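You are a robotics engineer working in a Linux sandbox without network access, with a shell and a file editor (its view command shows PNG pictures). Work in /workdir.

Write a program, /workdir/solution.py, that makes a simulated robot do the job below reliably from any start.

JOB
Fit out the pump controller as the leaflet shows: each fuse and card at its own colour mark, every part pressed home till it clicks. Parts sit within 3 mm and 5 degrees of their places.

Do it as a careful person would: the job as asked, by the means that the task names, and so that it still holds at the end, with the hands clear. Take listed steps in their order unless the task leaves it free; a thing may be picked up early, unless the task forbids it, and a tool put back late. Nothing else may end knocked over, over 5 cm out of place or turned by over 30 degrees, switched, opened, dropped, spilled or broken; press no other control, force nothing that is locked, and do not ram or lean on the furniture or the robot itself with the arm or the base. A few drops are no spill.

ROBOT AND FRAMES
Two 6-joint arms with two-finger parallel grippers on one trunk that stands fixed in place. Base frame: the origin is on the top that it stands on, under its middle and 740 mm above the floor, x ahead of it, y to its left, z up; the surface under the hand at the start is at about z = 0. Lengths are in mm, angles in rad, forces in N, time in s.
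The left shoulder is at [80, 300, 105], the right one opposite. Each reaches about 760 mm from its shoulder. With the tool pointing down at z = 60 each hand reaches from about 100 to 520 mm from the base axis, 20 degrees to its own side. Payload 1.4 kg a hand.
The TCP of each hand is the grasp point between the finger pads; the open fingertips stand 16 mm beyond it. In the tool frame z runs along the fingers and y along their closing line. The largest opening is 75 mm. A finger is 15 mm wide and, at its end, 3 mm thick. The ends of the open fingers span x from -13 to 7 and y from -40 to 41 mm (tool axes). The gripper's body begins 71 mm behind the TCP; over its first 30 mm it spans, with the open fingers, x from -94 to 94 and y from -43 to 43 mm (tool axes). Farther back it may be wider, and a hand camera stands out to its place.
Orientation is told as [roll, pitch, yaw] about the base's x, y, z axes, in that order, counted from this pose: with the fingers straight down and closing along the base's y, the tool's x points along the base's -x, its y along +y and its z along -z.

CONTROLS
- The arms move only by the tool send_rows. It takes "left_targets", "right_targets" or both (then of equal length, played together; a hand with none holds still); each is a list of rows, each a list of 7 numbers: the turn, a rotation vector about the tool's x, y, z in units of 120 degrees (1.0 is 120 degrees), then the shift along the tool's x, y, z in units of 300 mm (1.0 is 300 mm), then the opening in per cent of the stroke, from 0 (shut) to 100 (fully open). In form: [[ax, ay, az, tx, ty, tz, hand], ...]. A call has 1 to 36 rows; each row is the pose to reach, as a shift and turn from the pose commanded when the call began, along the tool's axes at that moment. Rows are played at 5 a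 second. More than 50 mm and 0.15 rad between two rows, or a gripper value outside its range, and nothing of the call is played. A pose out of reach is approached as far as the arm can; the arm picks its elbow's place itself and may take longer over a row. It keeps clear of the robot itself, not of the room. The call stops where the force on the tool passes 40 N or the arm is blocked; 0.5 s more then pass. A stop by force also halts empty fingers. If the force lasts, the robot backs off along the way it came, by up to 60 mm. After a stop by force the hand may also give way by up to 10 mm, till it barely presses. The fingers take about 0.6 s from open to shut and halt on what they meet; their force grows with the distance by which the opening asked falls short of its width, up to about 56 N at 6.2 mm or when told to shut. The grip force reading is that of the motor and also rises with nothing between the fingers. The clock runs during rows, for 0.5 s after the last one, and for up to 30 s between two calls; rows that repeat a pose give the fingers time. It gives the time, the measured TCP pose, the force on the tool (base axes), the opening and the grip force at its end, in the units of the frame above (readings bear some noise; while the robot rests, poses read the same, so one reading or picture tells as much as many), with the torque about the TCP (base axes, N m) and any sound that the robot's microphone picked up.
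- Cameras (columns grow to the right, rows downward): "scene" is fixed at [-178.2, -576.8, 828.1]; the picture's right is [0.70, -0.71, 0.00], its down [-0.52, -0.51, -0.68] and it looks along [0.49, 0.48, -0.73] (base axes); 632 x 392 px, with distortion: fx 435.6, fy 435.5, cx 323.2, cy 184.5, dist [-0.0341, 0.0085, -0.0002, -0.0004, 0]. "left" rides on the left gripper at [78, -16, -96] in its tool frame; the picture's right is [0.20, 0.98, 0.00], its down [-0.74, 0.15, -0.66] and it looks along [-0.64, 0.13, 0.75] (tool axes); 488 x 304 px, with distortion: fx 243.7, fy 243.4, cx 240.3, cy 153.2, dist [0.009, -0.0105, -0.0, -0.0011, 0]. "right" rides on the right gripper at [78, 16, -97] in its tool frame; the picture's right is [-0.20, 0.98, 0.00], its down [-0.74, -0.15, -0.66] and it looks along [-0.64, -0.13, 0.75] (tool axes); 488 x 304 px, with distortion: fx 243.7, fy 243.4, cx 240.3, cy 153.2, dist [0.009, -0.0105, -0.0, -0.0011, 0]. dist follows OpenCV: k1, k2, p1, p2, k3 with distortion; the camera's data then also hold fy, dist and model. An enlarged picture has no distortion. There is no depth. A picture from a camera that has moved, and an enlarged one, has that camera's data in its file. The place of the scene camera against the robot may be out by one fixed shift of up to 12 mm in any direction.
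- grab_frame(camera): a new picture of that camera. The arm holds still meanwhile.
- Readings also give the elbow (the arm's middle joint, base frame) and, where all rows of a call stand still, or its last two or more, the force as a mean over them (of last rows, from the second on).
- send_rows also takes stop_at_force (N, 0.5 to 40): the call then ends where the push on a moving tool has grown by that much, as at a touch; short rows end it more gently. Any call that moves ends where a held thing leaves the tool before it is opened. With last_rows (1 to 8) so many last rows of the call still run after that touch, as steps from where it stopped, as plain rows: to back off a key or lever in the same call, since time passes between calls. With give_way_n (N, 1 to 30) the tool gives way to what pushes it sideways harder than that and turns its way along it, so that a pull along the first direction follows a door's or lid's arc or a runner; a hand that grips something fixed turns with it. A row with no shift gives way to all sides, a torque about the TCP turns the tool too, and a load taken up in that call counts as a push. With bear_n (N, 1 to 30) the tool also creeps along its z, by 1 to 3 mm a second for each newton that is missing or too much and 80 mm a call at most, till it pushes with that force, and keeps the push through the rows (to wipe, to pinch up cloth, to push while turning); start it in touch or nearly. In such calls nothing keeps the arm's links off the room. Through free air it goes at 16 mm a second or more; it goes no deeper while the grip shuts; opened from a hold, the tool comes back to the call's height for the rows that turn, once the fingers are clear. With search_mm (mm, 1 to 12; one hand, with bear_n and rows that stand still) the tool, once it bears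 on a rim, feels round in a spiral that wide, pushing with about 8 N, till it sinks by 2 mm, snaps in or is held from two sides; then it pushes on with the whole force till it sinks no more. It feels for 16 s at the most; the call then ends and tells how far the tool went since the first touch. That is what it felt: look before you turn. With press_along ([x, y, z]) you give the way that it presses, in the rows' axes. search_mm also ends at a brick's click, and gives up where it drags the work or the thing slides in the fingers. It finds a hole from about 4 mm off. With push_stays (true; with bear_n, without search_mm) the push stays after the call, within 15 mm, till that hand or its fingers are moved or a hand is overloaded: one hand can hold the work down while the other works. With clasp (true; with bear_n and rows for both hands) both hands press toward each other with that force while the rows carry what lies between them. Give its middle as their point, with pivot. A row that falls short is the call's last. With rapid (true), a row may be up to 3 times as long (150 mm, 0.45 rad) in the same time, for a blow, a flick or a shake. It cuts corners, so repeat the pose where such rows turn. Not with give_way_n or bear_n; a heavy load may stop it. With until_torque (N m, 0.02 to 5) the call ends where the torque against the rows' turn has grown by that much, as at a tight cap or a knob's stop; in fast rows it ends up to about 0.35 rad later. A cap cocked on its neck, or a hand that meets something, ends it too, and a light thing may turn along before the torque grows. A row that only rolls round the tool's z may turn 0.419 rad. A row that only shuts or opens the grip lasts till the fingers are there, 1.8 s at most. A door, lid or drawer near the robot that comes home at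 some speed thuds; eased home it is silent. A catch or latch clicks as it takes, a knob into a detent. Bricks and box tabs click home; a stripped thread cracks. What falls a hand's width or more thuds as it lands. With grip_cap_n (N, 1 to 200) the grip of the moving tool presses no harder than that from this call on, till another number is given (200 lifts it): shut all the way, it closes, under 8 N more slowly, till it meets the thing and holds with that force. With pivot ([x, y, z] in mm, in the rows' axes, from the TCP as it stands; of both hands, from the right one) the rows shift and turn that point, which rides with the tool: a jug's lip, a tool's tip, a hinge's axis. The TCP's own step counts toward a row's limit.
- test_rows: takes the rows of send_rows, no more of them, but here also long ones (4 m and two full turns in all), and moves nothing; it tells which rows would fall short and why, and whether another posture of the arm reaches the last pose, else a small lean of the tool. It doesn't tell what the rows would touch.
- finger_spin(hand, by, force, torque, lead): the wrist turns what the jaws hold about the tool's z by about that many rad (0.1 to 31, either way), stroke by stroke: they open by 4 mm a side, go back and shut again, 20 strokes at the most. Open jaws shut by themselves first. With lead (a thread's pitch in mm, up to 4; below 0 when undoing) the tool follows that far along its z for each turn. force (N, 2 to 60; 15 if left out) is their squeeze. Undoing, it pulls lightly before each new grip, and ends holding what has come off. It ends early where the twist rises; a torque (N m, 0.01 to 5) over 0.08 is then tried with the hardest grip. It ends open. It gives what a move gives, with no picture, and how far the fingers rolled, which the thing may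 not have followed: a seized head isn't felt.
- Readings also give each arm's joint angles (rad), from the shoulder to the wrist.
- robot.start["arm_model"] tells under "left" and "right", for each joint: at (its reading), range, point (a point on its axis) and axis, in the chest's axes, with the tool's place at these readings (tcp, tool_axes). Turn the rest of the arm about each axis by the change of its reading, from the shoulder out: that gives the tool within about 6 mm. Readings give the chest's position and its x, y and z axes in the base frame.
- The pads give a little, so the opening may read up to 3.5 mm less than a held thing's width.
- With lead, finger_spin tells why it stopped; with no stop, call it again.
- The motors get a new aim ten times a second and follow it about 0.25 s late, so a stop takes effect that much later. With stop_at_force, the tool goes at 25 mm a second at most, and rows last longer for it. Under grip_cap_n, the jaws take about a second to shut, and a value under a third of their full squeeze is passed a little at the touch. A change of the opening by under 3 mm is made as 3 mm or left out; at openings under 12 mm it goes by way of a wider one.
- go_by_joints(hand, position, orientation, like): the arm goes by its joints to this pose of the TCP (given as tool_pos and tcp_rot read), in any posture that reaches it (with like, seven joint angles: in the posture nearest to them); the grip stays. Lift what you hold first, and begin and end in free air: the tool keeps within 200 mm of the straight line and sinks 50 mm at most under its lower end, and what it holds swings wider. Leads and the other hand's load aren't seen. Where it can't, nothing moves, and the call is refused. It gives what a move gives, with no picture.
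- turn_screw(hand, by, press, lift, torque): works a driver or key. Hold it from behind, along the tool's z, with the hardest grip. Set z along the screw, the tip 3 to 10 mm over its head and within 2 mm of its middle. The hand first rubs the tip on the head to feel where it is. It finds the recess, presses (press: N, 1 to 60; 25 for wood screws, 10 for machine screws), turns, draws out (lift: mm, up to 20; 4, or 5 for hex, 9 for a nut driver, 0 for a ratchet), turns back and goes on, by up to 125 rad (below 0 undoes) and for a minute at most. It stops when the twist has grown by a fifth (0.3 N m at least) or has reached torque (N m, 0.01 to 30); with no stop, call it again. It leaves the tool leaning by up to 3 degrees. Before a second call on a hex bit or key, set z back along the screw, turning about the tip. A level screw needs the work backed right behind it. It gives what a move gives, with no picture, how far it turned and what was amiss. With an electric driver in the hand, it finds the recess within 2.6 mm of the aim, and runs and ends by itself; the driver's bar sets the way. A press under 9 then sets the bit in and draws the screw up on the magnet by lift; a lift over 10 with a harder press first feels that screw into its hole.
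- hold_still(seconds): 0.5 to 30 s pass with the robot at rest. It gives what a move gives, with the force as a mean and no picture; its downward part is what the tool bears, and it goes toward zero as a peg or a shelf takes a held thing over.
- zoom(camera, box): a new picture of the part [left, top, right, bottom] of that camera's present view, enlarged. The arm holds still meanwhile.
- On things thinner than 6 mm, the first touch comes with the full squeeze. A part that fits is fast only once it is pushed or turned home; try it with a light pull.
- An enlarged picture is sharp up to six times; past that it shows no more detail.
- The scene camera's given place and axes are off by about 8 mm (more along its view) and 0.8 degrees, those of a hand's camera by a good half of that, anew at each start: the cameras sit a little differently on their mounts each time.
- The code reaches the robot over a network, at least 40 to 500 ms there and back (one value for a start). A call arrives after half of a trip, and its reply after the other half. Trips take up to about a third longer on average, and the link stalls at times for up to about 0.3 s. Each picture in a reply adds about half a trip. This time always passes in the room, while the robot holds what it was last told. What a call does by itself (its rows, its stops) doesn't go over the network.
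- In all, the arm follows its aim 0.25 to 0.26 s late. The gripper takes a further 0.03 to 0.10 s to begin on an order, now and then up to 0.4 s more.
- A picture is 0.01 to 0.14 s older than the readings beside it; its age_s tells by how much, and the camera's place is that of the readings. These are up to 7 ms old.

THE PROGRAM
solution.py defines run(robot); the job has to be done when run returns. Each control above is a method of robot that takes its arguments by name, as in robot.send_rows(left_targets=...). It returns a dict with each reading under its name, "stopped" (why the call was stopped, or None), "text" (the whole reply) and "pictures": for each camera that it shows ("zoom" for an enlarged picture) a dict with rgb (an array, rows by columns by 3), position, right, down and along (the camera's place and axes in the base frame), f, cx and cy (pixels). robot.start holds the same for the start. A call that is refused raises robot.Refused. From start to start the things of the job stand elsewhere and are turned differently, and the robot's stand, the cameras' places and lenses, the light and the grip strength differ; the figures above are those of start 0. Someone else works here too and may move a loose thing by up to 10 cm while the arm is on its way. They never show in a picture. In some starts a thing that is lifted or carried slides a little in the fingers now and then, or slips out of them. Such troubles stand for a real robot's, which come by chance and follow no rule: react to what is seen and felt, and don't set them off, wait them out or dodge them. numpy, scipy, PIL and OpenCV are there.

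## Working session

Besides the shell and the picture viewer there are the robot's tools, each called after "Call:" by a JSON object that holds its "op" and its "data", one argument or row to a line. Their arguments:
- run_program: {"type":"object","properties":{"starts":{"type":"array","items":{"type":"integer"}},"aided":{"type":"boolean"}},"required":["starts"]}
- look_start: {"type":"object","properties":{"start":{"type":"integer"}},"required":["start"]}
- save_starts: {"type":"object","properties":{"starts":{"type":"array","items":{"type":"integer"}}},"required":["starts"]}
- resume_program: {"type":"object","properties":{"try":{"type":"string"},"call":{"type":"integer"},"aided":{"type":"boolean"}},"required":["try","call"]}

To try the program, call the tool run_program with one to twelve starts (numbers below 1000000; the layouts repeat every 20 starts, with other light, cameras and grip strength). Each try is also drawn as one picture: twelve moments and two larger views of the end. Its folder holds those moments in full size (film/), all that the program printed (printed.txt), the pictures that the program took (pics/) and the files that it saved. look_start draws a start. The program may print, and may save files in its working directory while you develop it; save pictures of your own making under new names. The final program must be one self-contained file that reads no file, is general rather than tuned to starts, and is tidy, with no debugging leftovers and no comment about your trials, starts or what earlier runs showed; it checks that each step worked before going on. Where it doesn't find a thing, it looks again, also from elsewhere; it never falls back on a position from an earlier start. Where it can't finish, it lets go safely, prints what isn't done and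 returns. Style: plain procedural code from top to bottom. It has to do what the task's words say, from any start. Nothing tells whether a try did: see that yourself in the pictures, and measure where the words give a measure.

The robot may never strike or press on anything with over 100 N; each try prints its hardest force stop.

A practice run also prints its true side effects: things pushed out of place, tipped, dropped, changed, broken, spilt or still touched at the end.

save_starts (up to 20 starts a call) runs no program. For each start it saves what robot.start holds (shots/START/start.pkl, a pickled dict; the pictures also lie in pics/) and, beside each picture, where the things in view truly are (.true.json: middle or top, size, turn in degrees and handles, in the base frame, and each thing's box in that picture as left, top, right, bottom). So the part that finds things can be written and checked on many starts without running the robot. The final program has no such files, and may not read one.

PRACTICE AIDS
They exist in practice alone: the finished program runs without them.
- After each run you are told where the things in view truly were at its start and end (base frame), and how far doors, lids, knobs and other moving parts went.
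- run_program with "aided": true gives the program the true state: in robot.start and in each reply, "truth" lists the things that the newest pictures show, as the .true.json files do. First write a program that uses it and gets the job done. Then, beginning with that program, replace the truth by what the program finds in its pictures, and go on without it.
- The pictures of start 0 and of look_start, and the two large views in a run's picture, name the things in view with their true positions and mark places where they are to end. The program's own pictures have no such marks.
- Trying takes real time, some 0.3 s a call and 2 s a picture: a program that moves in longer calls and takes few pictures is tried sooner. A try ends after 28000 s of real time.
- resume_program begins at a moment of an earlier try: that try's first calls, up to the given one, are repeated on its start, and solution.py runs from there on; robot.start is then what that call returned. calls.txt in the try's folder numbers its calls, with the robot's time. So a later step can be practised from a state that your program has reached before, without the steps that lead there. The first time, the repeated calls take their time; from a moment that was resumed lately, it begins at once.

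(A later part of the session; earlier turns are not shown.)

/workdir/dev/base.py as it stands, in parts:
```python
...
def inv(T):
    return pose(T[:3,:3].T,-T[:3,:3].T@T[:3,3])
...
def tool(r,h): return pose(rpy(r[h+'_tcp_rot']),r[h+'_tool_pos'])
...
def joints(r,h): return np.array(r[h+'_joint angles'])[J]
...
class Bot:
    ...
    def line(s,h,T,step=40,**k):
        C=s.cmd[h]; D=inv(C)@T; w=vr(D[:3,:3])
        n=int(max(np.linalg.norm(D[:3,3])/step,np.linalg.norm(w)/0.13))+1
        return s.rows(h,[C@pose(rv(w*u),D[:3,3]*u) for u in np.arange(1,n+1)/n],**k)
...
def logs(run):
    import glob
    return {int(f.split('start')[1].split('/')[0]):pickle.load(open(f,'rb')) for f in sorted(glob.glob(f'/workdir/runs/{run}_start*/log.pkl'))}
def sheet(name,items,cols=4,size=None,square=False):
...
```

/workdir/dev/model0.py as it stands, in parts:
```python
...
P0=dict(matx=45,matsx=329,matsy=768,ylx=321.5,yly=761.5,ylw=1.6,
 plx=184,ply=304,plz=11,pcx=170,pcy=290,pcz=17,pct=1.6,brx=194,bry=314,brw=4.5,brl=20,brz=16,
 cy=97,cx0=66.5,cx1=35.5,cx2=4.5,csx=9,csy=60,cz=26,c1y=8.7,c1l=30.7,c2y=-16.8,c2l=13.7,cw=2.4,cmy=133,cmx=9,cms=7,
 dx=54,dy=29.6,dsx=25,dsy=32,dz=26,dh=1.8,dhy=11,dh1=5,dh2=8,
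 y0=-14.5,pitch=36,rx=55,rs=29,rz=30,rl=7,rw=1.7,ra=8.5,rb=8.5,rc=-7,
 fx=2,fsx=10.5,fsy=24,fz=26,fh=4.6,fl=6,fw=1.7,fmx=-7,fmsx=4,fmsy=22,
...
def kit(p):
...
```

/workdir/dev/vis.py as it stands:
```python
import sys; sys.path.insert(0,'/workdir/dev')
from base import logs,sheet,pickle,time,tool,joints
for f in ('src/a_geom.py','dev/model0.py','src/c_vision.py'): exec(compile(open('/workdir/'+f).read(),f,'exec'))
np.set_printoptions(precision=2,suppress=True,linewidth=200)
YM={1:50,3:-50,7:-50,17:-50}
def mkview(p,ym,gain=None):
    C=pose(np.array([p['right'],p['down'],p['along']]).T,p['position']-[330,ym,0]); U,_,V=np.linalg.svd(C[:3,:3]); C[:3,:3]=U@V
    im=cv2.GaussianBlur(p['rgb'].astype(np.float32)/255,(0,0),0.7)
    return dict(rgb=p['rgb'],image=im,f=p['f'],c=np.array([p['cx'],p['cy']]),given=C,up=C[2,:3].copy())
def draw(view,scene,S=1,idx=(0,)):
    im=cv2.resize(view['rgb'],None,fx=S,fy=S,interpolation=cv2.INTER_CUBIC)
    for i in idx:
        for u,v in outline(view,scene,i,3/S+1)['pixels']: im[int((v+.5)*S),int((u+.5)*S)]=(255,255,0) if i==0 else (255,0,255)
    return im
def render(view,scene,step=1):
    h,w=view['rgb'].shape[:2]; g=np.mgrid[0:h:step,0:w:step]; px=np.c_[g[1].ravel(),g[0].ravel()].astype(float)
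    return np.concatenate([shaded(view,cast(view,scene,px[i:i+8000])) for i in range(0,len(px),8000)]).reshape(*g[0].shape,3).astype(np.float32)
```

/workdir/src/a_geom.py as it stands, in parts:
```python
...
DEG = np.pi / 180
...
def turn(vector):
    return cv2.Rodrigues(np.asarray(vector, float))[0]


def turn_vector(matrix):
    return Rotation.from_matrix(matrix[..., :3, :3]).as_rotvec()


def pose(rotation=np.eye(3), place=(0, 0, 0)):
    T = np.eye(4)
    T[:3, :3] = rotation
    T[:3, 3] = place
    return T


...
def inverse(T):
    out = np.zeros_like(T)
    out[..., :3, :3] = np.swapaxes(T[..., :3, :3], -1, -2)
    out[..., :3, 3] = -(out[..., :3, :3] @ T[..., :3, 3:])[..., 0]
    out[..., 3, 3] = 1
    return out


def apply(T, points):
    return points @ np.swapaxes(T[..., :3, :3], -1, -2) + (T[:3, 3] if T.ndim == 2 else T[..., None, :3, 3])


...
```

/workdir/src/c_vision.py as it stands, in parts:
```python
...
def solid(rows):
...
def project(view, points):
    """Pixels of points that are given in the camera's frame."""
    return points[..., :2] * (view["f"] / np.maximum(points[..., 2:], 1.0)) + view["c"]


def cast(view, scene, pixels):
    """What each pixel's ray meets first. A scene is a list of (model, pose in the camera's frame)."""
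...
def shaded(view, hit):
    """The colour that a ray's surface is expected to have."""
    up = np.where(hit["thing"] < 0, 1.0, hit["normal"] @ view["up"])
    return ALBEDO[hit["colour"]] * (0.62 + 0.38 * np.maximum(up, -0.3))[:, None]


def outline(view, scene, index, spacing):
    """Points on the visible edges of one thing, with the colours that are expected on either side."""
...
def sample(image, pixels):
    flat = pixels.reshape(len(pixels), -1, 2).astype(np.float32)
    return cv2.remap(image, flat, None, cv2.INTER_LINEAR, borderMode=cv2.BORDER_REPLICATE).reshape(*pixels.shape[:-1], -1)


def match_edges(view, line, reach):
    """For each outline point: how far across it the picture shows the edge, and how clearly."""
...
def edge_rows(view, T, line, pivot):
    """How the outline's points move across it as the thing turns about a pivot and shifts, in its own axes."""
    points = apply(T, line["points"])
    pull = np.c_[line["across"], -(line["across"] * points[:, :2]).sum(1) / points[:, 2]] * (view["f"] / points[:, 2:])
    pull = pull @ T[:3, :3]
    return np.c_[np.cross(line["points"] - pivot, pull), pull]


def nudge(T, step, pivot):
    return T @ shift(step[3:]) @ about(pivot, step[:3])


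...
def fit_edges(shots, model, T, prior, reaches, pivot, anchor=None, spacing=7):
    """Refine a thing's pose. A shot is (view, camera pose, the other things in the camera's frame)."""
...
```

View /workdir/v/a.png

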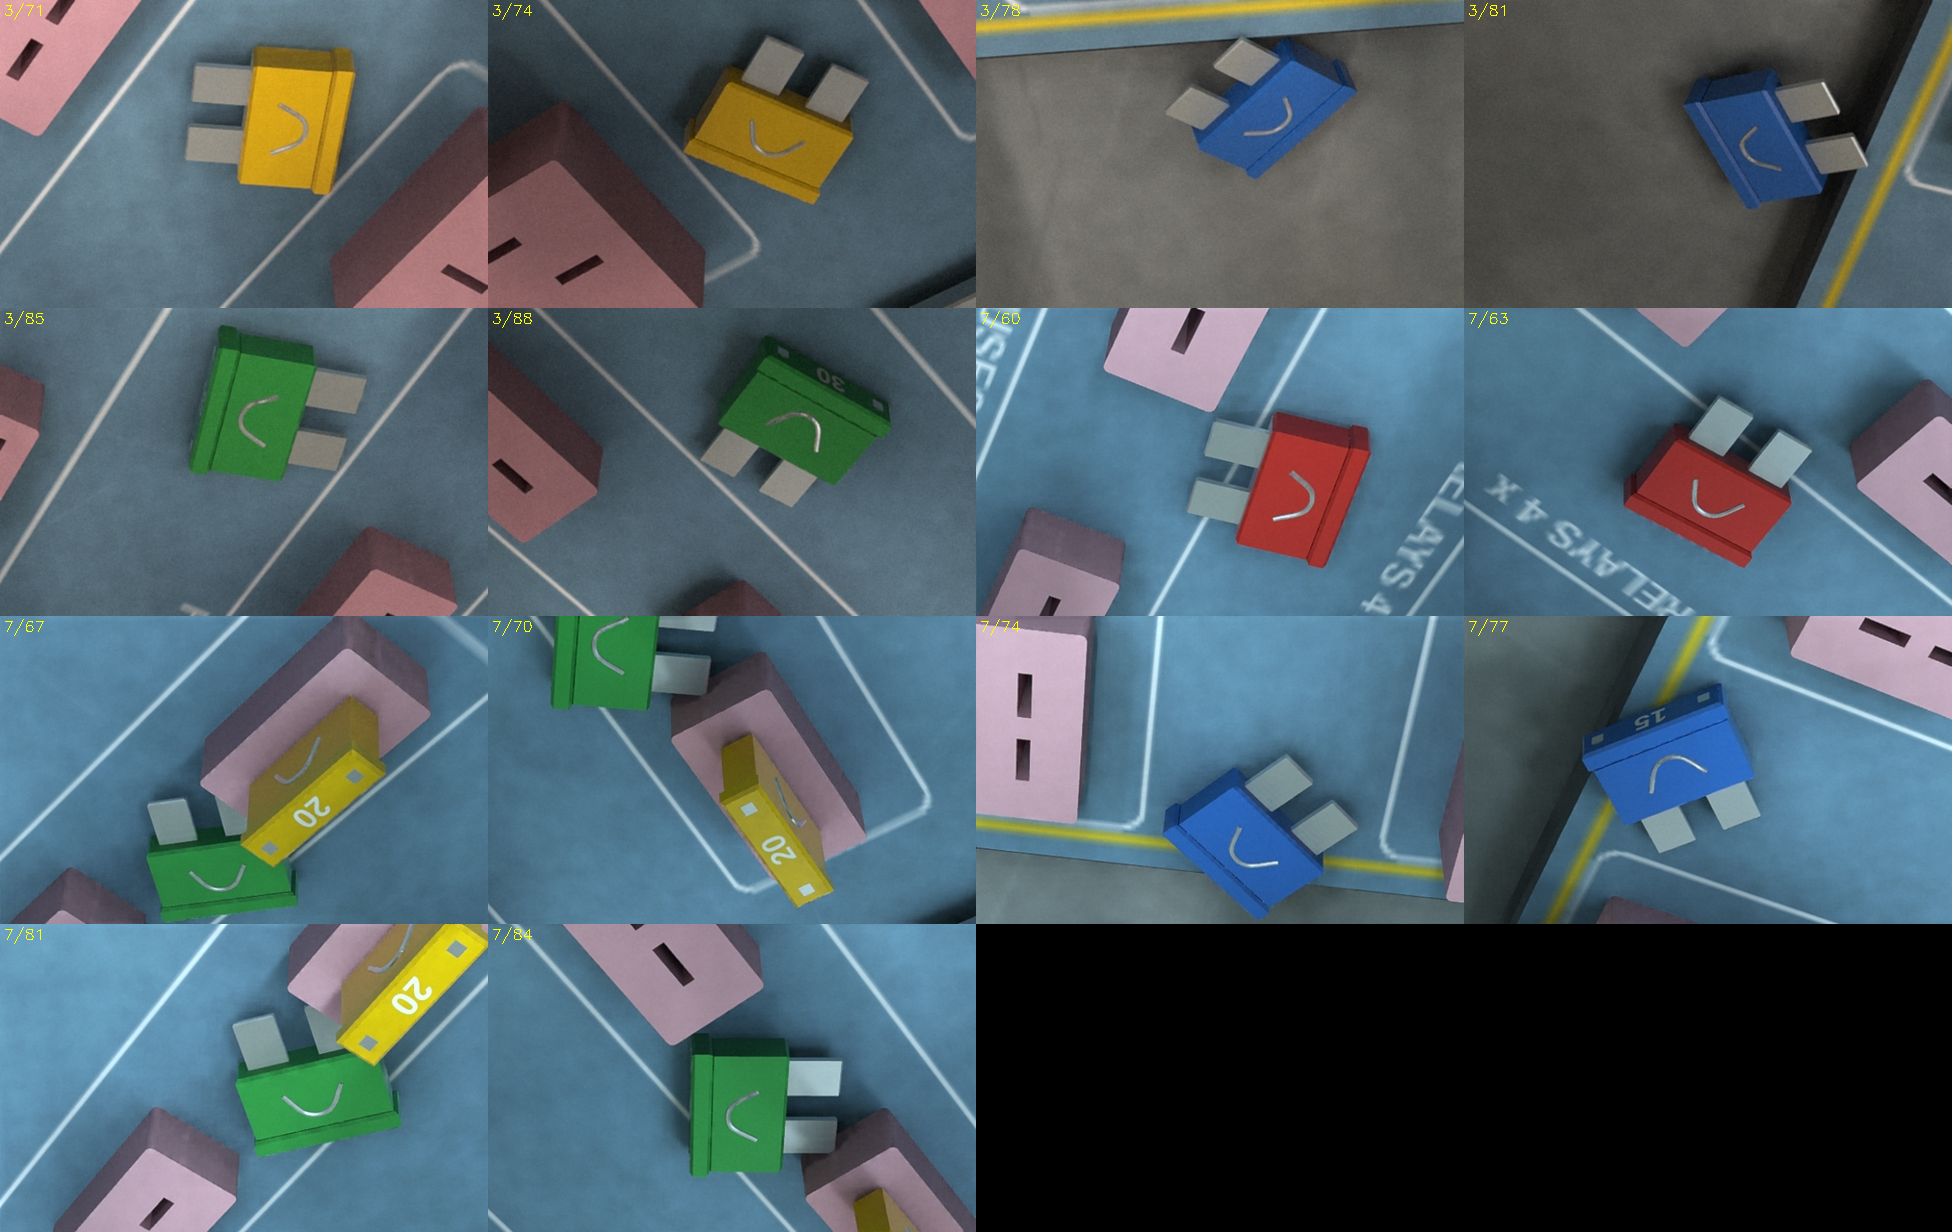

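View /workdir/v/b.png

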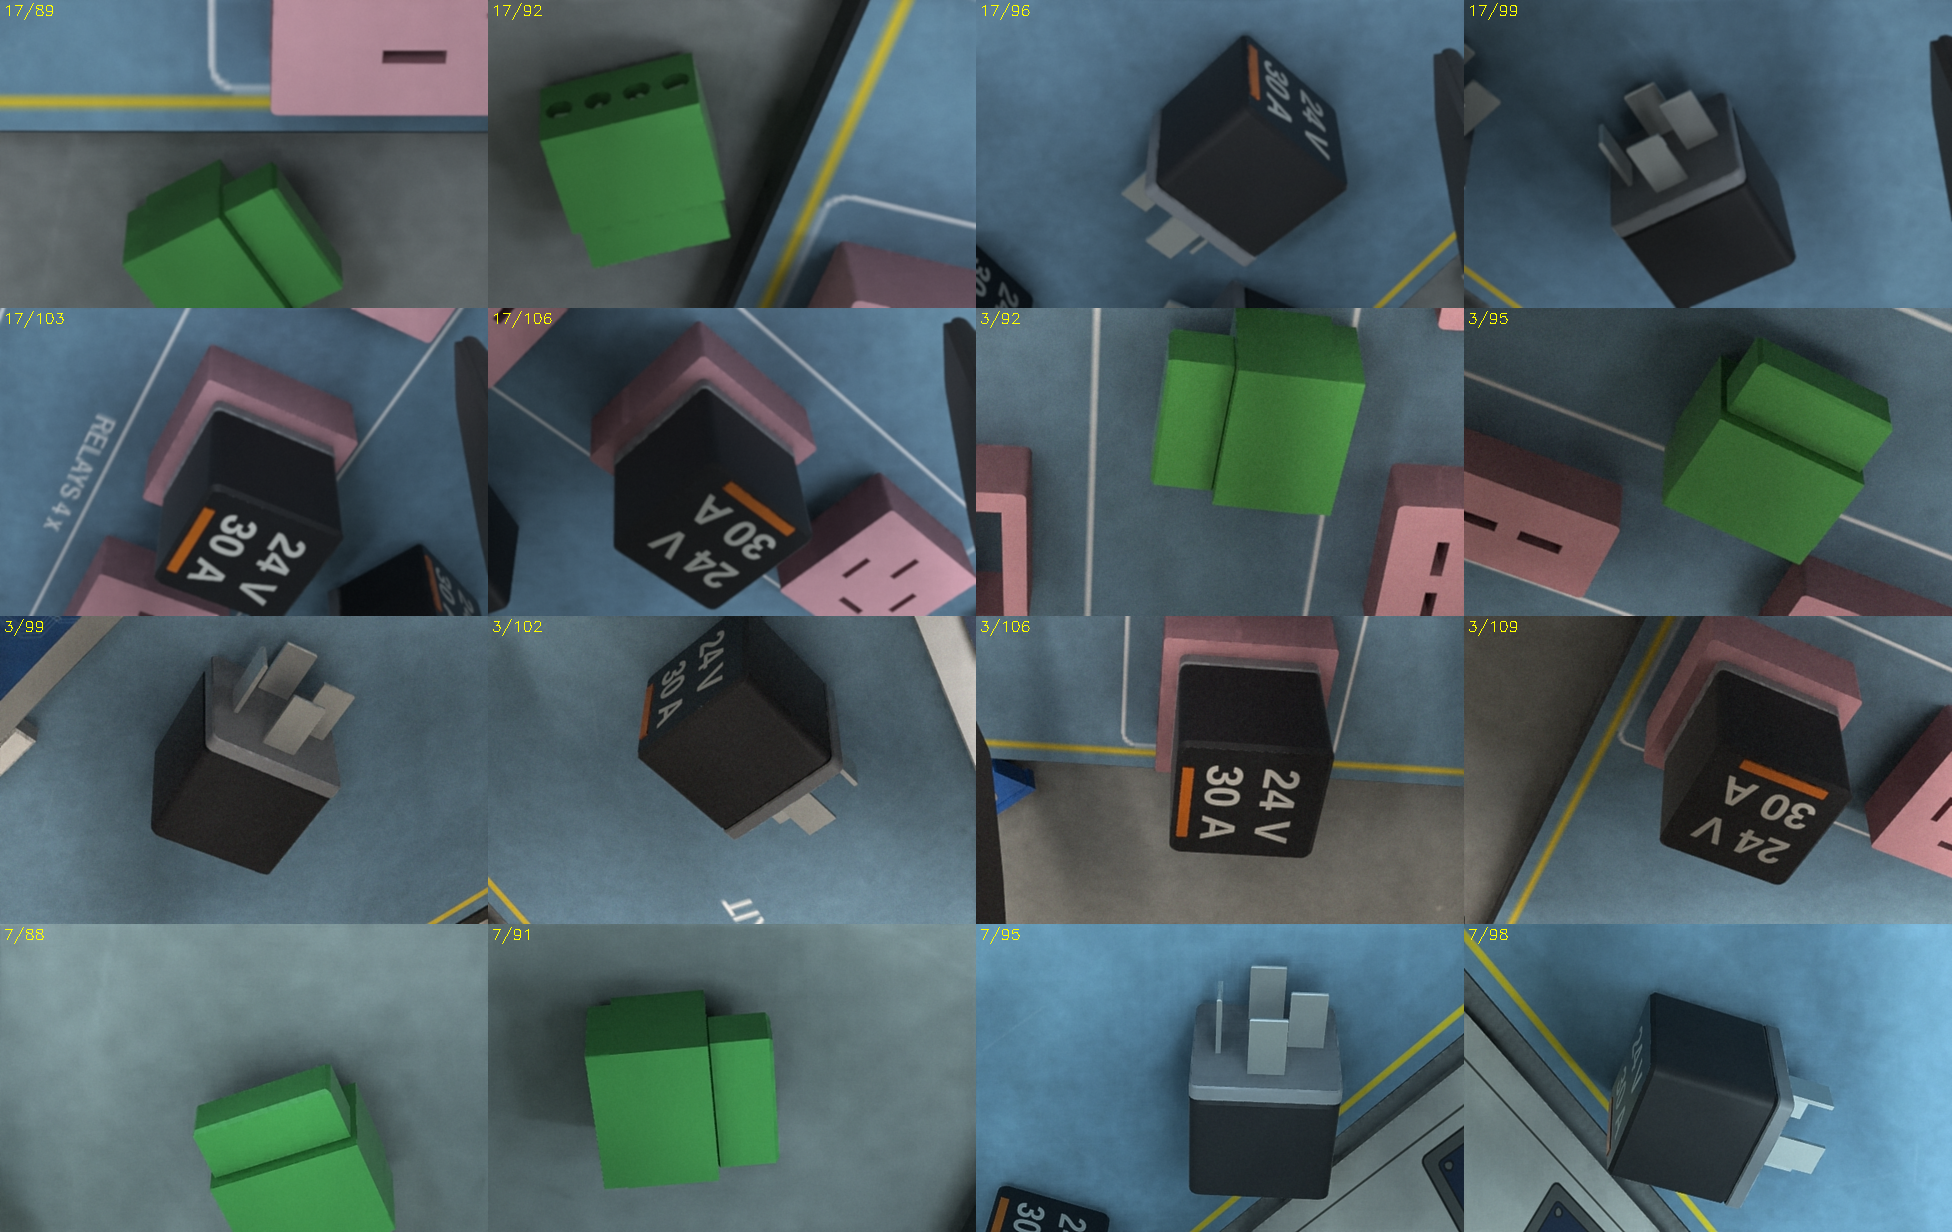

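View /workdir/v/c.png

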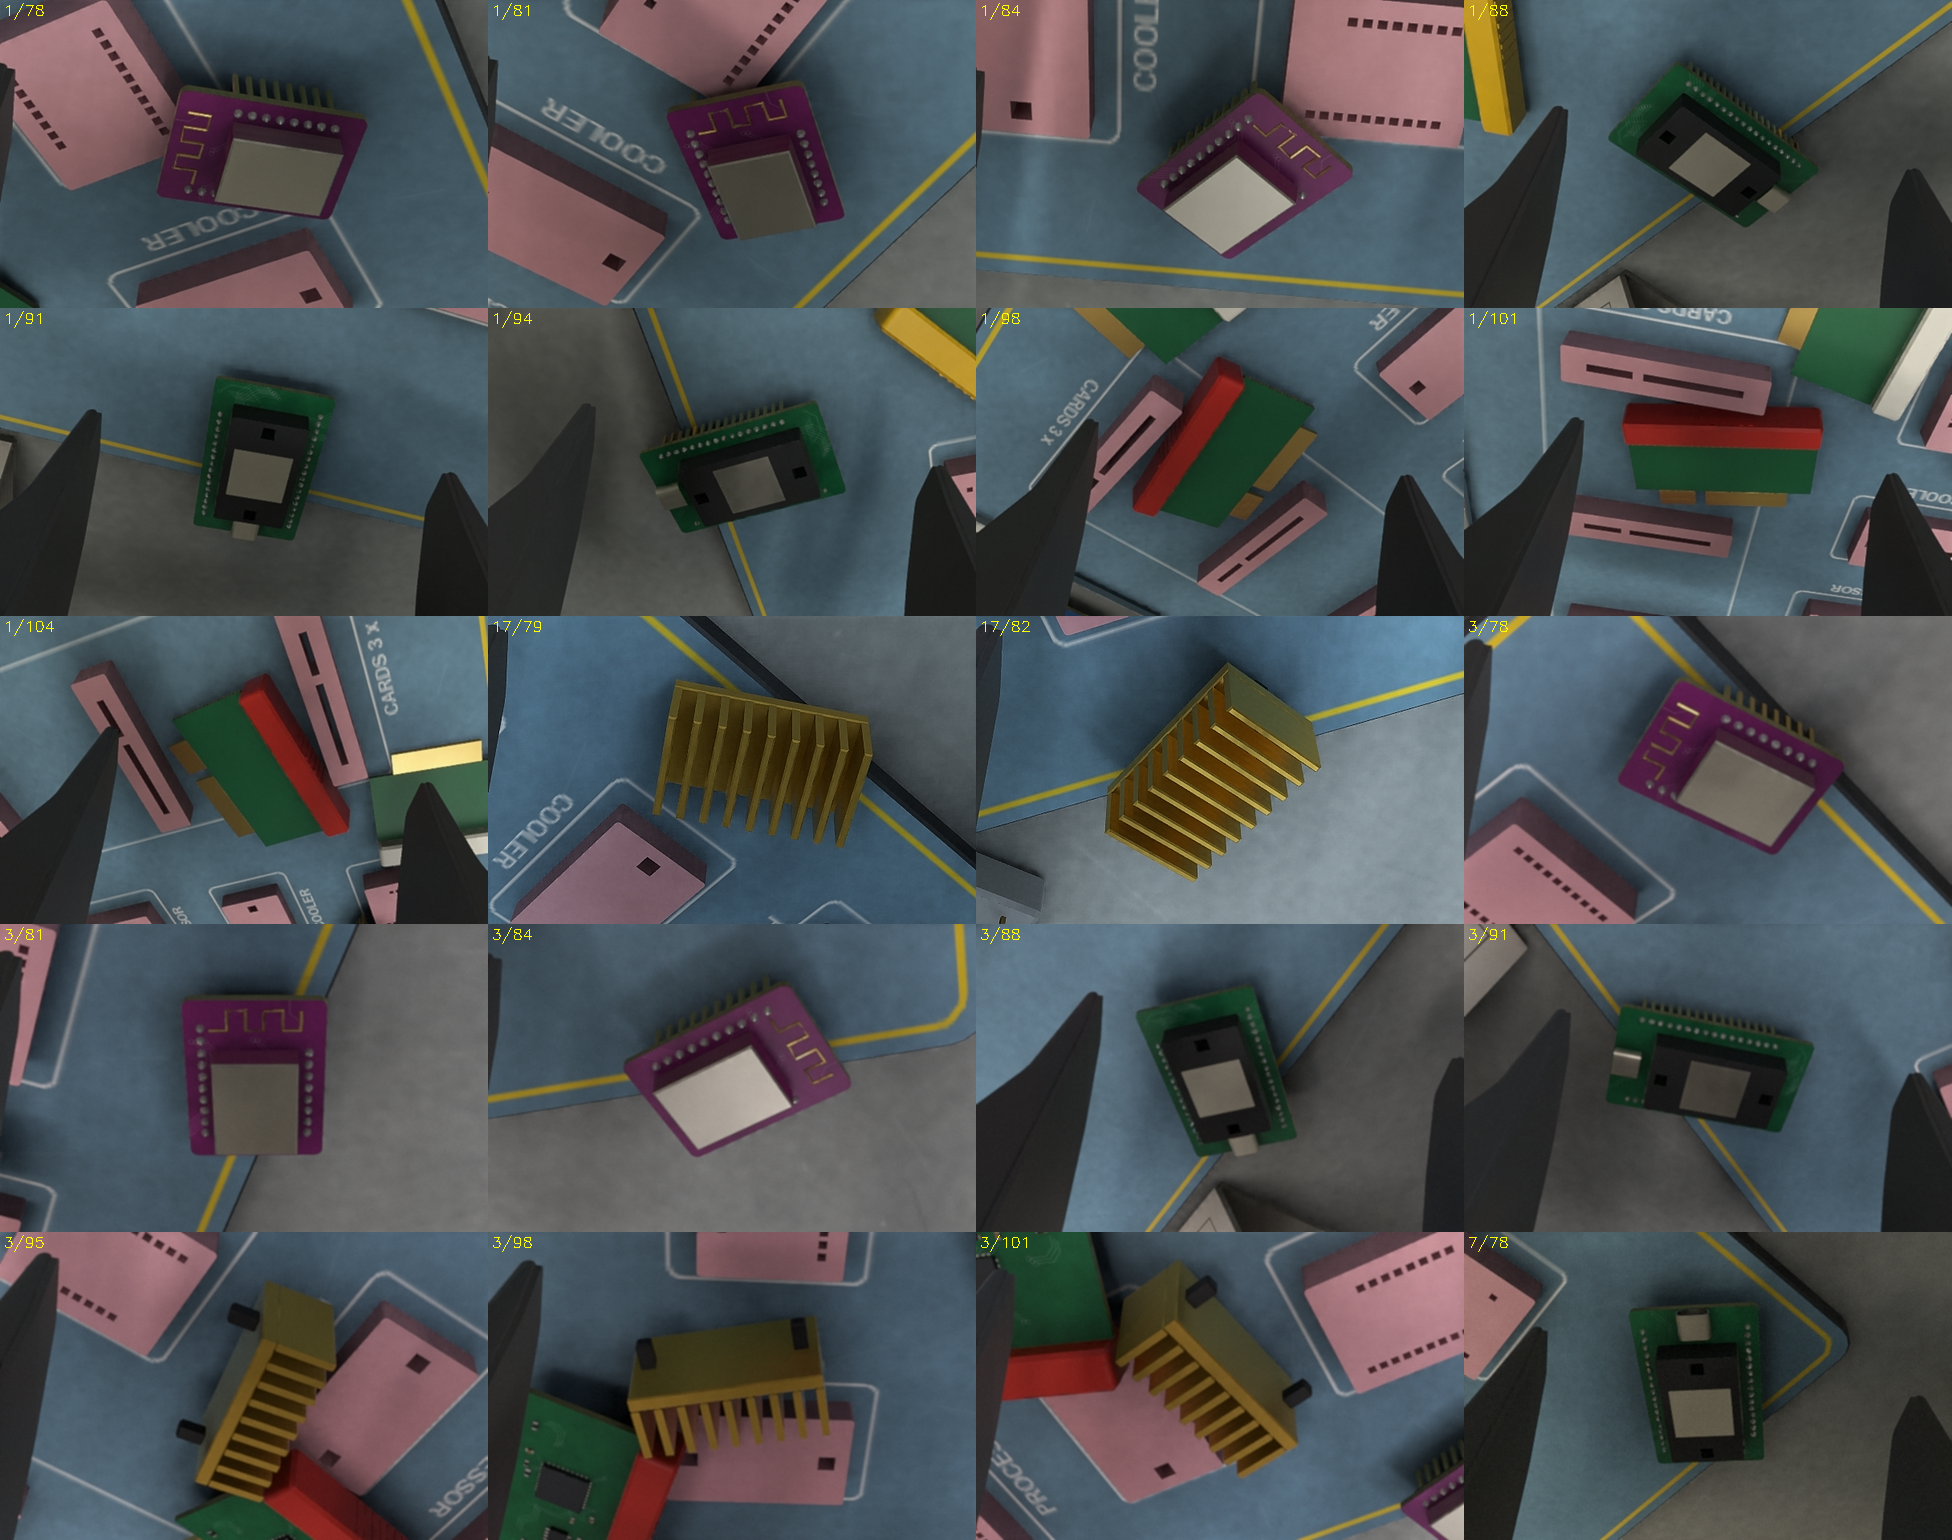

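```bash
cd /workdir; cat >> src/c_vision.py <<'EOF'


def pixel_grid(view, step):
    height, width = view["rgb"].shape[:2]
    rows, columns = np.mgrid[step / 2:height:step, step / 2:width:step]
    return np.c_[columns.ravel(), rows.ravel()]


def tones(colours):
    """Two measures of hue and one of brightness, each in units of its usual scatter."""
    return np.log(colours + 0.04) @ np.array([[7, 0, -7], [-3.5, 7, -3.5], [0.7, 0.7, 0.7]], np.float32).T


def best_turn(view, scene, spread):
    """The turn of the camera, by up to spread degrees, that lays the scene's colours best on the picture."""
    pixels = pixel_grid(view, 13)
    hit = cast(view, scene, pixels)
    keep = hit["colour"] != HIDDEN
    rays, expected = np.c_[(pixels - view["c"]) / view["f"], np.ones(len(pixels))][keep], tones(shaded(view, hit))[keep]
    image = tones(cv2.GaussianBlur(view["image"], (0, 0), 2.0))
    size, best = np.array(image.shape[1::-1]), np.zeros(3)
    for span, count in ((spread, int(spread / 1.5) * 2 + 1), (1.0, 5)):
        turns = best + DEG * np.array(list(itertools.product(np.linspace(-span, span, count), repeat=3)))
        flat = project(view, rays @ Rotation.from_rotvec(turns).as_matrix().transpose(0, 2, 1) * 100)
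        inside = ((flat > 0) & (flat < size - 1)).all(2)
        miss = sample(image, flat) - expected
        miss -= np.median(miss[:, ::3], axis=1)[:, None]
        fit = np.exp(-0.5 * (miss ** 2).sum(2))
        best = turns[((fit * inside).sum(1) / (inside.sum(1) + 1)).argmax()]
    return pose(turn(-best))
EOF
cat > dev/loc0.py <<'EOF'
from vis import *
K=solid(kit(P0)); out=[]
for run in ('005','006','007'):
  for s,d in logs(run).items():
    for i,e in enumerate(d['log']):
        if e['tag']!='full': continue
        p=e['r']['pictures']['zoom']; v=mkview(p,YM[s]); t=time.time()
        C=v['given']@best_turn(v,[(K,inverse(v['given']))],7.5); t1=time.time()-t
        piv=C[:3,3].copy()
        f=fit_edges([(v,np.eye(4),[])],K,inverse(C),np.diag([1/(3*DEG)**2]*3+[1/8**2]*3),(10,8,6,4,3,2,2),piv)
        C=inverse(f['T']); D=inverse(v['given'])@C
        h=e['args']['camera']
        print(run,s,i,h,'%.2f %.2f'%(t1,time.time()-t),'sup %.2f'%f['support'],f['count'],turn_vector(D)/DEG,C[:3,3]-v['given'][:3,3])
        out.append(dict(run=run,s=s,i=i,h=h,C=C,given=v['given'],sup=f['support'],n=f['count'],q=joints(e['state'],h),tool=tool(e['state'],h)))
pickle.dump(out,open('/workdir/dev/loc0.pkl','wb'))
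EOF
cd dev; python loc0.py | awk 'NR%2==0' | head -70
```

```text
005 7 62 right 0.12 0.17 sup 0.55 863 [ 0.48 -0.57 -5.7 ] [  6.98 -10.49 -10.62]
005 7 66 right 0.12 0.14 sup 0.48 199 [ 1.95 -0.42 -7.41] [-3.51  5.77  6.03]
005 7 70 right 0.12 0.18 sup 0.54 675 [ 3.41  1.27 -3.7 ] [14.12 -5.81 -8.3 ]
005 7 74 right 0.12 0.20 sup 0.45 991 [ 3.59  2.41 -2.83] [15.35 -0.09 -5.07]
005 7 78 right 0.11 0.16 sup 0.49 549 [-0.96  0.37 -5.46] [  8.53 -14.97  -4.43]
006 1 47 left 0.13 0.21 sup 0.39 994 [-1.82  0.47  0.32] [-6.19  5.79 -0.99]
006 1 54 left 0.12 0.19 sup 0.37 984 [-1.15 -0.2  -0.18] [-5.04  3.55  1.89]
006 1 61 left 0.12 0.19 sup 0.42 899 [-1.82  0.78  0.39] [-8.19  5.5  -2.93]
006 1 68 right 0.12 0.18 sup 0.39 986 [ 2.31 -4.04  0.14] [ 9.89 -1.43  2.02]
006 1 75 right 0.12 0.18 sup 0.45 1144 [ 3.81 -1.75  1.52] [ 8.19 -4.01  4.38]
006 1 82 right 0.12 0.16 sup 0.46 485 [ 0.36 -5.75 -1.81] [14.52 -8.74  4.69]
006 1 89 right 0.12 0.18 sup 0.45 901 [ 1.06 -5.23 -0.78] [12.09 -1.3  -2.82]
006 1 96 right 0.12 0.16 sup 0.48 643 [-2.01 -5.72 -1.2 ] [ 14.01  -2.48 -10.75]
006 1 103 right 0.12 0.21 sup 0.40 1305 [ 4.8  -2.    1.71] [8.12 1.07 6.07]
006 1 110 right 0.12 0.17 sup 0.35 818 [3.09 0.43 4.05] [ 0.08 -3.23  4.31]
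006 17 47 left 0.12 0.18 sup 0.36 966 [ 4.59 -2.53  3.  ] [17.19 -2.17  1.93]
006 17 55 left 0.12 0.18 sup 0.27 839 [4.54 0.64 5.06] [ 0.43 -4.06 -3.91]
006 17 62 right 0.12 0.16 sup 0.40 483 [ 0.97 -1.91 -2.83] [ 5.69  4.78 -3.91]
006 17 69 right 0.12 0.18 sup 0.42 826 [ 0.9  -2.01 -2.79] [ 5.3   1.17 -4.98]
006 17 76 right 0.12 0.15 sup 0.50 344 [ 1.6  -1.08 -2.75] [ 5.43  8.8  -3.4 ]
006 17 83 right 0.12 0.17 sup 0.39 629 [ 1.46 -2.19 -3.29] [ 7.29  2.81 -3.58]
006 17 90 right 0.12 0.15 sup 0.46 376 [ 1.24 -1.09 -2.45] [ 4.31  9.41 -1.83]
006 17 97 right 0.13 0.16 sup 0.41 436 [ 1.17 -1.91 -2.67] [ 6.18  1.54 -2.04]
006 17 104 right 0.12 0.16 sup 0.41 542 [ 1.16 -1.08 -2.54] [ 2.28  2.69 -1.61]
006 3 47 left 0.12 0.20 sup 0.40 1022 [ 2.26 -0.54 -0.88] [1.11 3.81 4.12]
006 3 54 left 0.12 0.17 sup 0.39 746 [4.69 1.25 0.39] [-5.7  -2.73  6.64]
006 3 61 left 0.12 0.19 sup 0.43 868 [2.66 0.57 0.13] [0.34 3.   1.45]
006 3 68 left 0.12 0.17 sup 0.16 672 [-1.95  8.22  7.61] [ 2.79 -2.49 -3.95]
006 3 75 right 0.12 0.19 sup 0.37 949 [ 0.18 -2.72 -0.43] [ 0.82  7.59 -3.28]
006 3 82 right 0.12 0.15 sup 0.44 525 [-1.65 -3.04 -0.61] [-1.94  1.15 -1.55]
006 3 89 right 0.12 0.19 sup 0.33 1044 [ 0.37 -2.87 -0.66] [ 1.52  7.63 -0.47]
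006 3 96 right 0.12 0.17 sup 0.40 793 [ 0.14 -2.67 -0.5 ] [ 3.22  3.01 -0.11]
006 3 103 right 0.13 0.18 sup 0.27 770 [-4.39 -2.53 -1.69] [-6.2  -0.61 -9.23]
006 3 110 right 0.12 0.15 sup 0.36 467 [-1.16 -3.23 -1.22] [-0.57  3.29  1.47]
006 7 50 left 0.12 0.19 sup 0.39 1333 [0.91 1.03 0.13] [ 1.36 -2.17 -6.08]
006 7 57 left 0.13 0.21 sup 0.41 1366 [ 1.62 -0.35 -0.21] [ 2.54  3.16 -5.09]
006 7 64 right 0.12 0.18 sup 0.40 969 [ 4.33  2.82 -2.12] [16.95  2.27 -0.02]
006 7 71 right 0.12 0.19 sup 0.21 980 [ 3.27  0.9  -3.08] [3.62 3.16 0.54]
006 7 78 right 0.12 0.16 sup 0.42 642 [ 2.8   3.78 -1.41] [14.23 -1.84 -5.29]
006 7 85 right 0.12 0.19 sup 0.40 1004 [ 4.08  3.28 -1.84] [18.    1.42 -1.8 ]
006 7 92 right 0.13 0.16 sup 0.47 464 [ 1.89  1.65 -2.6 ] [ 8.66  3.93 -1.57]
006 7 99 right 0.13 0.17 sup 0.40 588 [ 0.99  1.32 -3.75] [ 5.12  0.96 -6.45]
006 7 106 left 0.12 0.14 sup 0.07 174 [-5.88 -5.32  4.87] [2.87 0.07 0.6 ]
007 1 82 left 0.12 0.15 sup 0.18 379 [-7.59  0.65  3.82] [-7.84 10.21  2.41]
007 1 89 left 0.12 0.14 sup 0.50 306 [-3.21  1.05  0.37] [-14.43   2.57   3.13]
007 1 95 left 0.12 0.14 sup 0.31 254 [-1.27  2.56 -1.3 ] [ 11.31 -10.28   2.87]
007 1 102 left 0.12 0.17 sup 0.46 941 [-2.18 -0.01 -0.37] [-10.32  -7.88   0.9 ]
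007 17 80 left 0.12 0.17 sup 0.38 848 [ 4.27 -3.35  2.71] [15.56 -7.13  7.85]
007 3 79 left 0.12 0.17 sup 0.31 791 [1.51 0.22 0.13] [-1.93 -5.33 10.07]
007 3 85 left 0.11 0.14 sup 0.10 331 [-7.99  0.5   8.58] [ 0.84  1.53 -1.98]
007 3 92 left 0.12 0.14 sup 0.35 230 [-5.86  3.02 -0.  ] [  3.63 -12.7   -8.78]
007 3 99 left 0.12 0.15 sup 0.25 631 [ 0.82  1.47 -1.65] [ 2.41 -2.87  6.03]
007 7 79 left 0.12 0.15 sup 0.50 395 [-1.63  0.35 -0.56] [-4.74  3.42 -1.26]
```

```bash
cd /workdir; cat > dev/bundle.py <<'EOF'
from vis import *
def bundle(build,P,stations,fixed=(),reaches=(3,2,2,2),sig=1.0,spacing=6,verbose=True,P_prior=None):
    """station: dict(T=model pose in frame, shots=[(view,camera,others)], w=weight, prior=6x6)"""
    names=[k for k in P if k not in fixed]; n=len(names); Pp=dict(P_prior or P); P=dict(P)
    for reach in reaches:
        M=solid(build(P)); dE=np.stack([(solid(build({**P,k:P[k]+1e-3}))['ends']-M['ends']).mean(1)/1e-3 for k in names],-1)
        pre=[]
        for st in stations:
            A=[];B=[];o=[];w=[];own=[]
            for view,cam,others in st['shots']:
                loc=inverse(cam)@st['T']; line=outline(view,[(M,loc)]+others,0,spacing)
                if not len(line['pixels']): continue
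                z=np.median(apply(loc,line['points'])[:,2]); r=int(round(reach*np.clip(view['f']/z/2.0,1,3)))
                off,cl=match_edges(view,line,r); rows=edge_rows(view,loc,line,M['middle']); k=reach/r
                cnt=np.bincount(line['edge'])[line['edge']]
                A.append(rows*k);B.append(np.einsum('ni,nij->nj',rows[:,3:],dE[line['edge']])*k);o.append(off*k);w.append(cl**2*st.get('w',1)/np.maximum(cnt/6,1))
            pre.append(tuple(map(np.concatenate,(A,B,o,w))) if A else None)
        dp=np.zeros(n); steps=[np.zeros(6) for _ in stations]
        for scale in (reach,reach/2,reach/3,reach/4):
            H=np.eye(n)/sig**2; g=np.array([Pp[k]-P[k] for k in names])/sig**2; keep=[]
            for st,pr,stp in zip(stations,pre,steps):
                if pr is None: keep.append(None); continue
                A,B,o,w=pr; res=o-A@stp-B@dp; ww=w/(1+(res/scale)**2)**2/0.7**2; st['sup']=np.mean(np.exp(-.5*res**2)*np.sqrt(w/w.max()))
                Haa=A.T@(A*ww[:,None])+np.diag([100]*3+[.01]*3); Hab=A.T@(B*ww[:,None]); ga=A.T@(ww*o); iH=np.linalg.inv(Haa)
                H+=B.T@(B*ww[:,None])-Hab.T@iH@Hab; g+=B.T@(ww*o)-Hab.T@iH@ga; keep.append((iH,Hab,ga))
            dp=np.linalg.solve(H,g); steps=[np.zeros(6) if k is None else k[0]@(k[2]-k[1]@dp) for k in keep]
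        for k,d in zip(names,dp): P[k]+=d
        for st,stp in zip(stations,steps): st['T']=nudge(st['T'],stp,M['middle'])
        if verbose: print('reach',reach,'max dp %.2f'%np.abs(dp).max(),names[np.abs(dp).argmax()],'sup %.3f'%np.mean([s.get('sup',0) for s in stations]))
    sd=np.sqrt(np.diag(np.linalg.inv(H)))
    if verbose: print(' '.join(f'{k}={P[k]:.2f}'+('?' if s>.3*sig else '') for k,s in zip(names,sd)))
    return P
EOF
cat > dev/kitfit.py <<'EOF'
from bundle import *
loc=pickle.load(open('loc0.pkl','rb')); sc=pickle.load(open('scams.pkl','rb')); L={r:logs(r) for r in('005','006','007')}
S=[]
for l in loc:
    if l['sup']<0.33: continue
    log=L[l['run']][l['s']]['log']; shots=[(mkview(log[l['i']]['r']['pictures']['zoom'],YM[l['s']]),np.eye(4),[])]
    if log[l['i']-1]['tag'].startswith('near'): shots.append((mkview(log[l['i']-1]['r']['pictures']['zoom'],YM[l['s']]),np.eye(4),[]))
    S.append(dict(T=inverse(l['C']),shots=shots,l=l))
for s in sc:
    S.append(dict(T=inverse(sc[s]),shots=[(mkview(e['r']['pictures']['zoom'],YM[s]),np.eye(4),[]) for e in L['007'][s]['log'] if e['tag']=='tile'],s=s))
del L
P=bundle(kit,P0,S,fixed=('pitch','pp','rx','y0','khx'),reaches=(4,3,3,2,2,2,2),sig=1.5)
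pickle.dump((P,[(s.get('l'),s.get('s'),s['T'],s['sup']) for s in S]),open('kitfit.pkl','wb'))
for s in S[-4:]: print(s['s'],inverse(s['T'])[:3,3]-s['shots'][0][0]['given'][:3,3],s['sup'])
EOF
cd dev; time python kitfit.py
```

```text
reach 4 max dp 4.03 tz sup 0.347
reach 3 max dp 1.53 wz sup 0.365
reach 3 max dp 1.50 pct sup 0.374
reach 2 max dp 1.35 pct sup 0.372
reach 2 max dp 0.28 pct sup 0.369
reach 2 max dp 1.63 pct sup 0.376
reach 2 max dp 1.36 pct sup 0.373
matx=44.75 matsx=327.72 matsy=769.71 ylx=321.37 yly=762.76 ylw=1.79 plx=185.14 ply=305.81 plz=14.00 pcx=170.22 pcy=290.41 pcz=21.14 pct=0.24 brx=196.70 bry=317.27 brw=4.63 brl=20.98 brz=12.71 cy=97.98 cx0=66.47 cx1=35.50 cx2=4.53 csx=9.07 csy=59.99 cz=31.02 c1y=8.51 c1l=30.73 c2y=-17.05 c2l=13.66 cw=2.25 cmy=134.62 cmx=9.28 cms=7.27 dx=54.63 dy=29.86 dsx=25.17 dsy=32.06 dz=29.58 dh=1.66 dhy=11.03 dh1=4.98 dh2=7.99 rs=29.28 rz=33.08 rl=6.98 rw=1.55 ra=8.30 rb=8.41 rc=-7.10 fx=2.60 fsx=11.10 fsy=24.04 fz=29.78 fh=4.61 fl=5.82 fw=1.55 fmx=-6.53 fmsx=4.17 fmsy=22.27 tx=-49.47 tsx=10.73 tsy=23.13 tz=31.19 tw=1.83 px=-49.51 py=97.88 psx=33.05 psy=52.02 pz=30.15 ph=1.44 phx=13.98 wx=-49.40 wy=31.73 wsx=30.14 wsy=24.95 wz=29.93 why=9.53 hz=17.77 hy0=-192.78 hy1=-248.78 hy2=-304.92 hy3=-358.92 hrx=66.70 hrs=32.72 hfx=-5.05 hfsx=14.01 hfsy=28.05 htx=-66.63 htsx=13.78 htsy=26.22 htw=3.38 hcy=222.31 hcx0=67.20 hcx1=1.33 hcx2=-64.68 hcsx=12.22 hcsy=63.29 hdx=116.73 hdy=322.35 hdsx=27.98 hdsy=35.16 hpx=52.84 hpy=322.41 hpsx=35.92 hpsy=55.22 hkx=-9.92 hky=322.01 hksx=24.73 hksy=41.19 hwx=-72.94 hwy=322.52 hwsx=33.05 hwsy=28.11 kh=3.67 khy=15.53
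1 [ 0.7  -2.68 12.13] 0.46712122925986893
17 [ 5.35 -7.71  0.51] 0.4391590837716657
3 [  5.73   8.38 -15.3 ] 0.2110572711378832
7 [  9.46 -12.4    0.76] 0.45146416893215957
real	0m18.105s
user	0m21.906s
sys	0m1.195s
```

```bash
cd /workdir/dev; cat > t.py <<'EOF'
from vis import *
P,S=pickle.load(open('kitfit.pkl','rb')); K=solid(kit(P)); L={r:logs(r) for r in('005','006','007')}
it=[]
for l,s,T,sup in S:
    if l and (l['run'],l['s'],l['i']) in (('005',7,62),('005',7,74)):
        v=mkview(L[l['run']][l['s']]['log'][l['i']]['r']['pictures']['zoom'],-50); it.append((l['i'],draw(v,[(K,T)],2)))
    if s==7:
        T7=T
tl=[e for e in L['007'][7]['log'] if e['tag']=='tile']
for pt in ((-50,-120,20),(50,0,20),(-50,100,20),(50,110,20)):
    best=min(tl,key=lambda e:np.linalg.norm(project(mkview(e['r']['pictures']['zoom'],-50),apply(T7,np.array(pt,float)))-(316,195)))
    v=mkview(best['r']['pictures']['zoom'],-50); it.append((pt,draw(v,[(K,T7)],2)))
sheet('../v/a.png',it,2,(976,616))
EOF
python t.py
```

```text
(no output)
```

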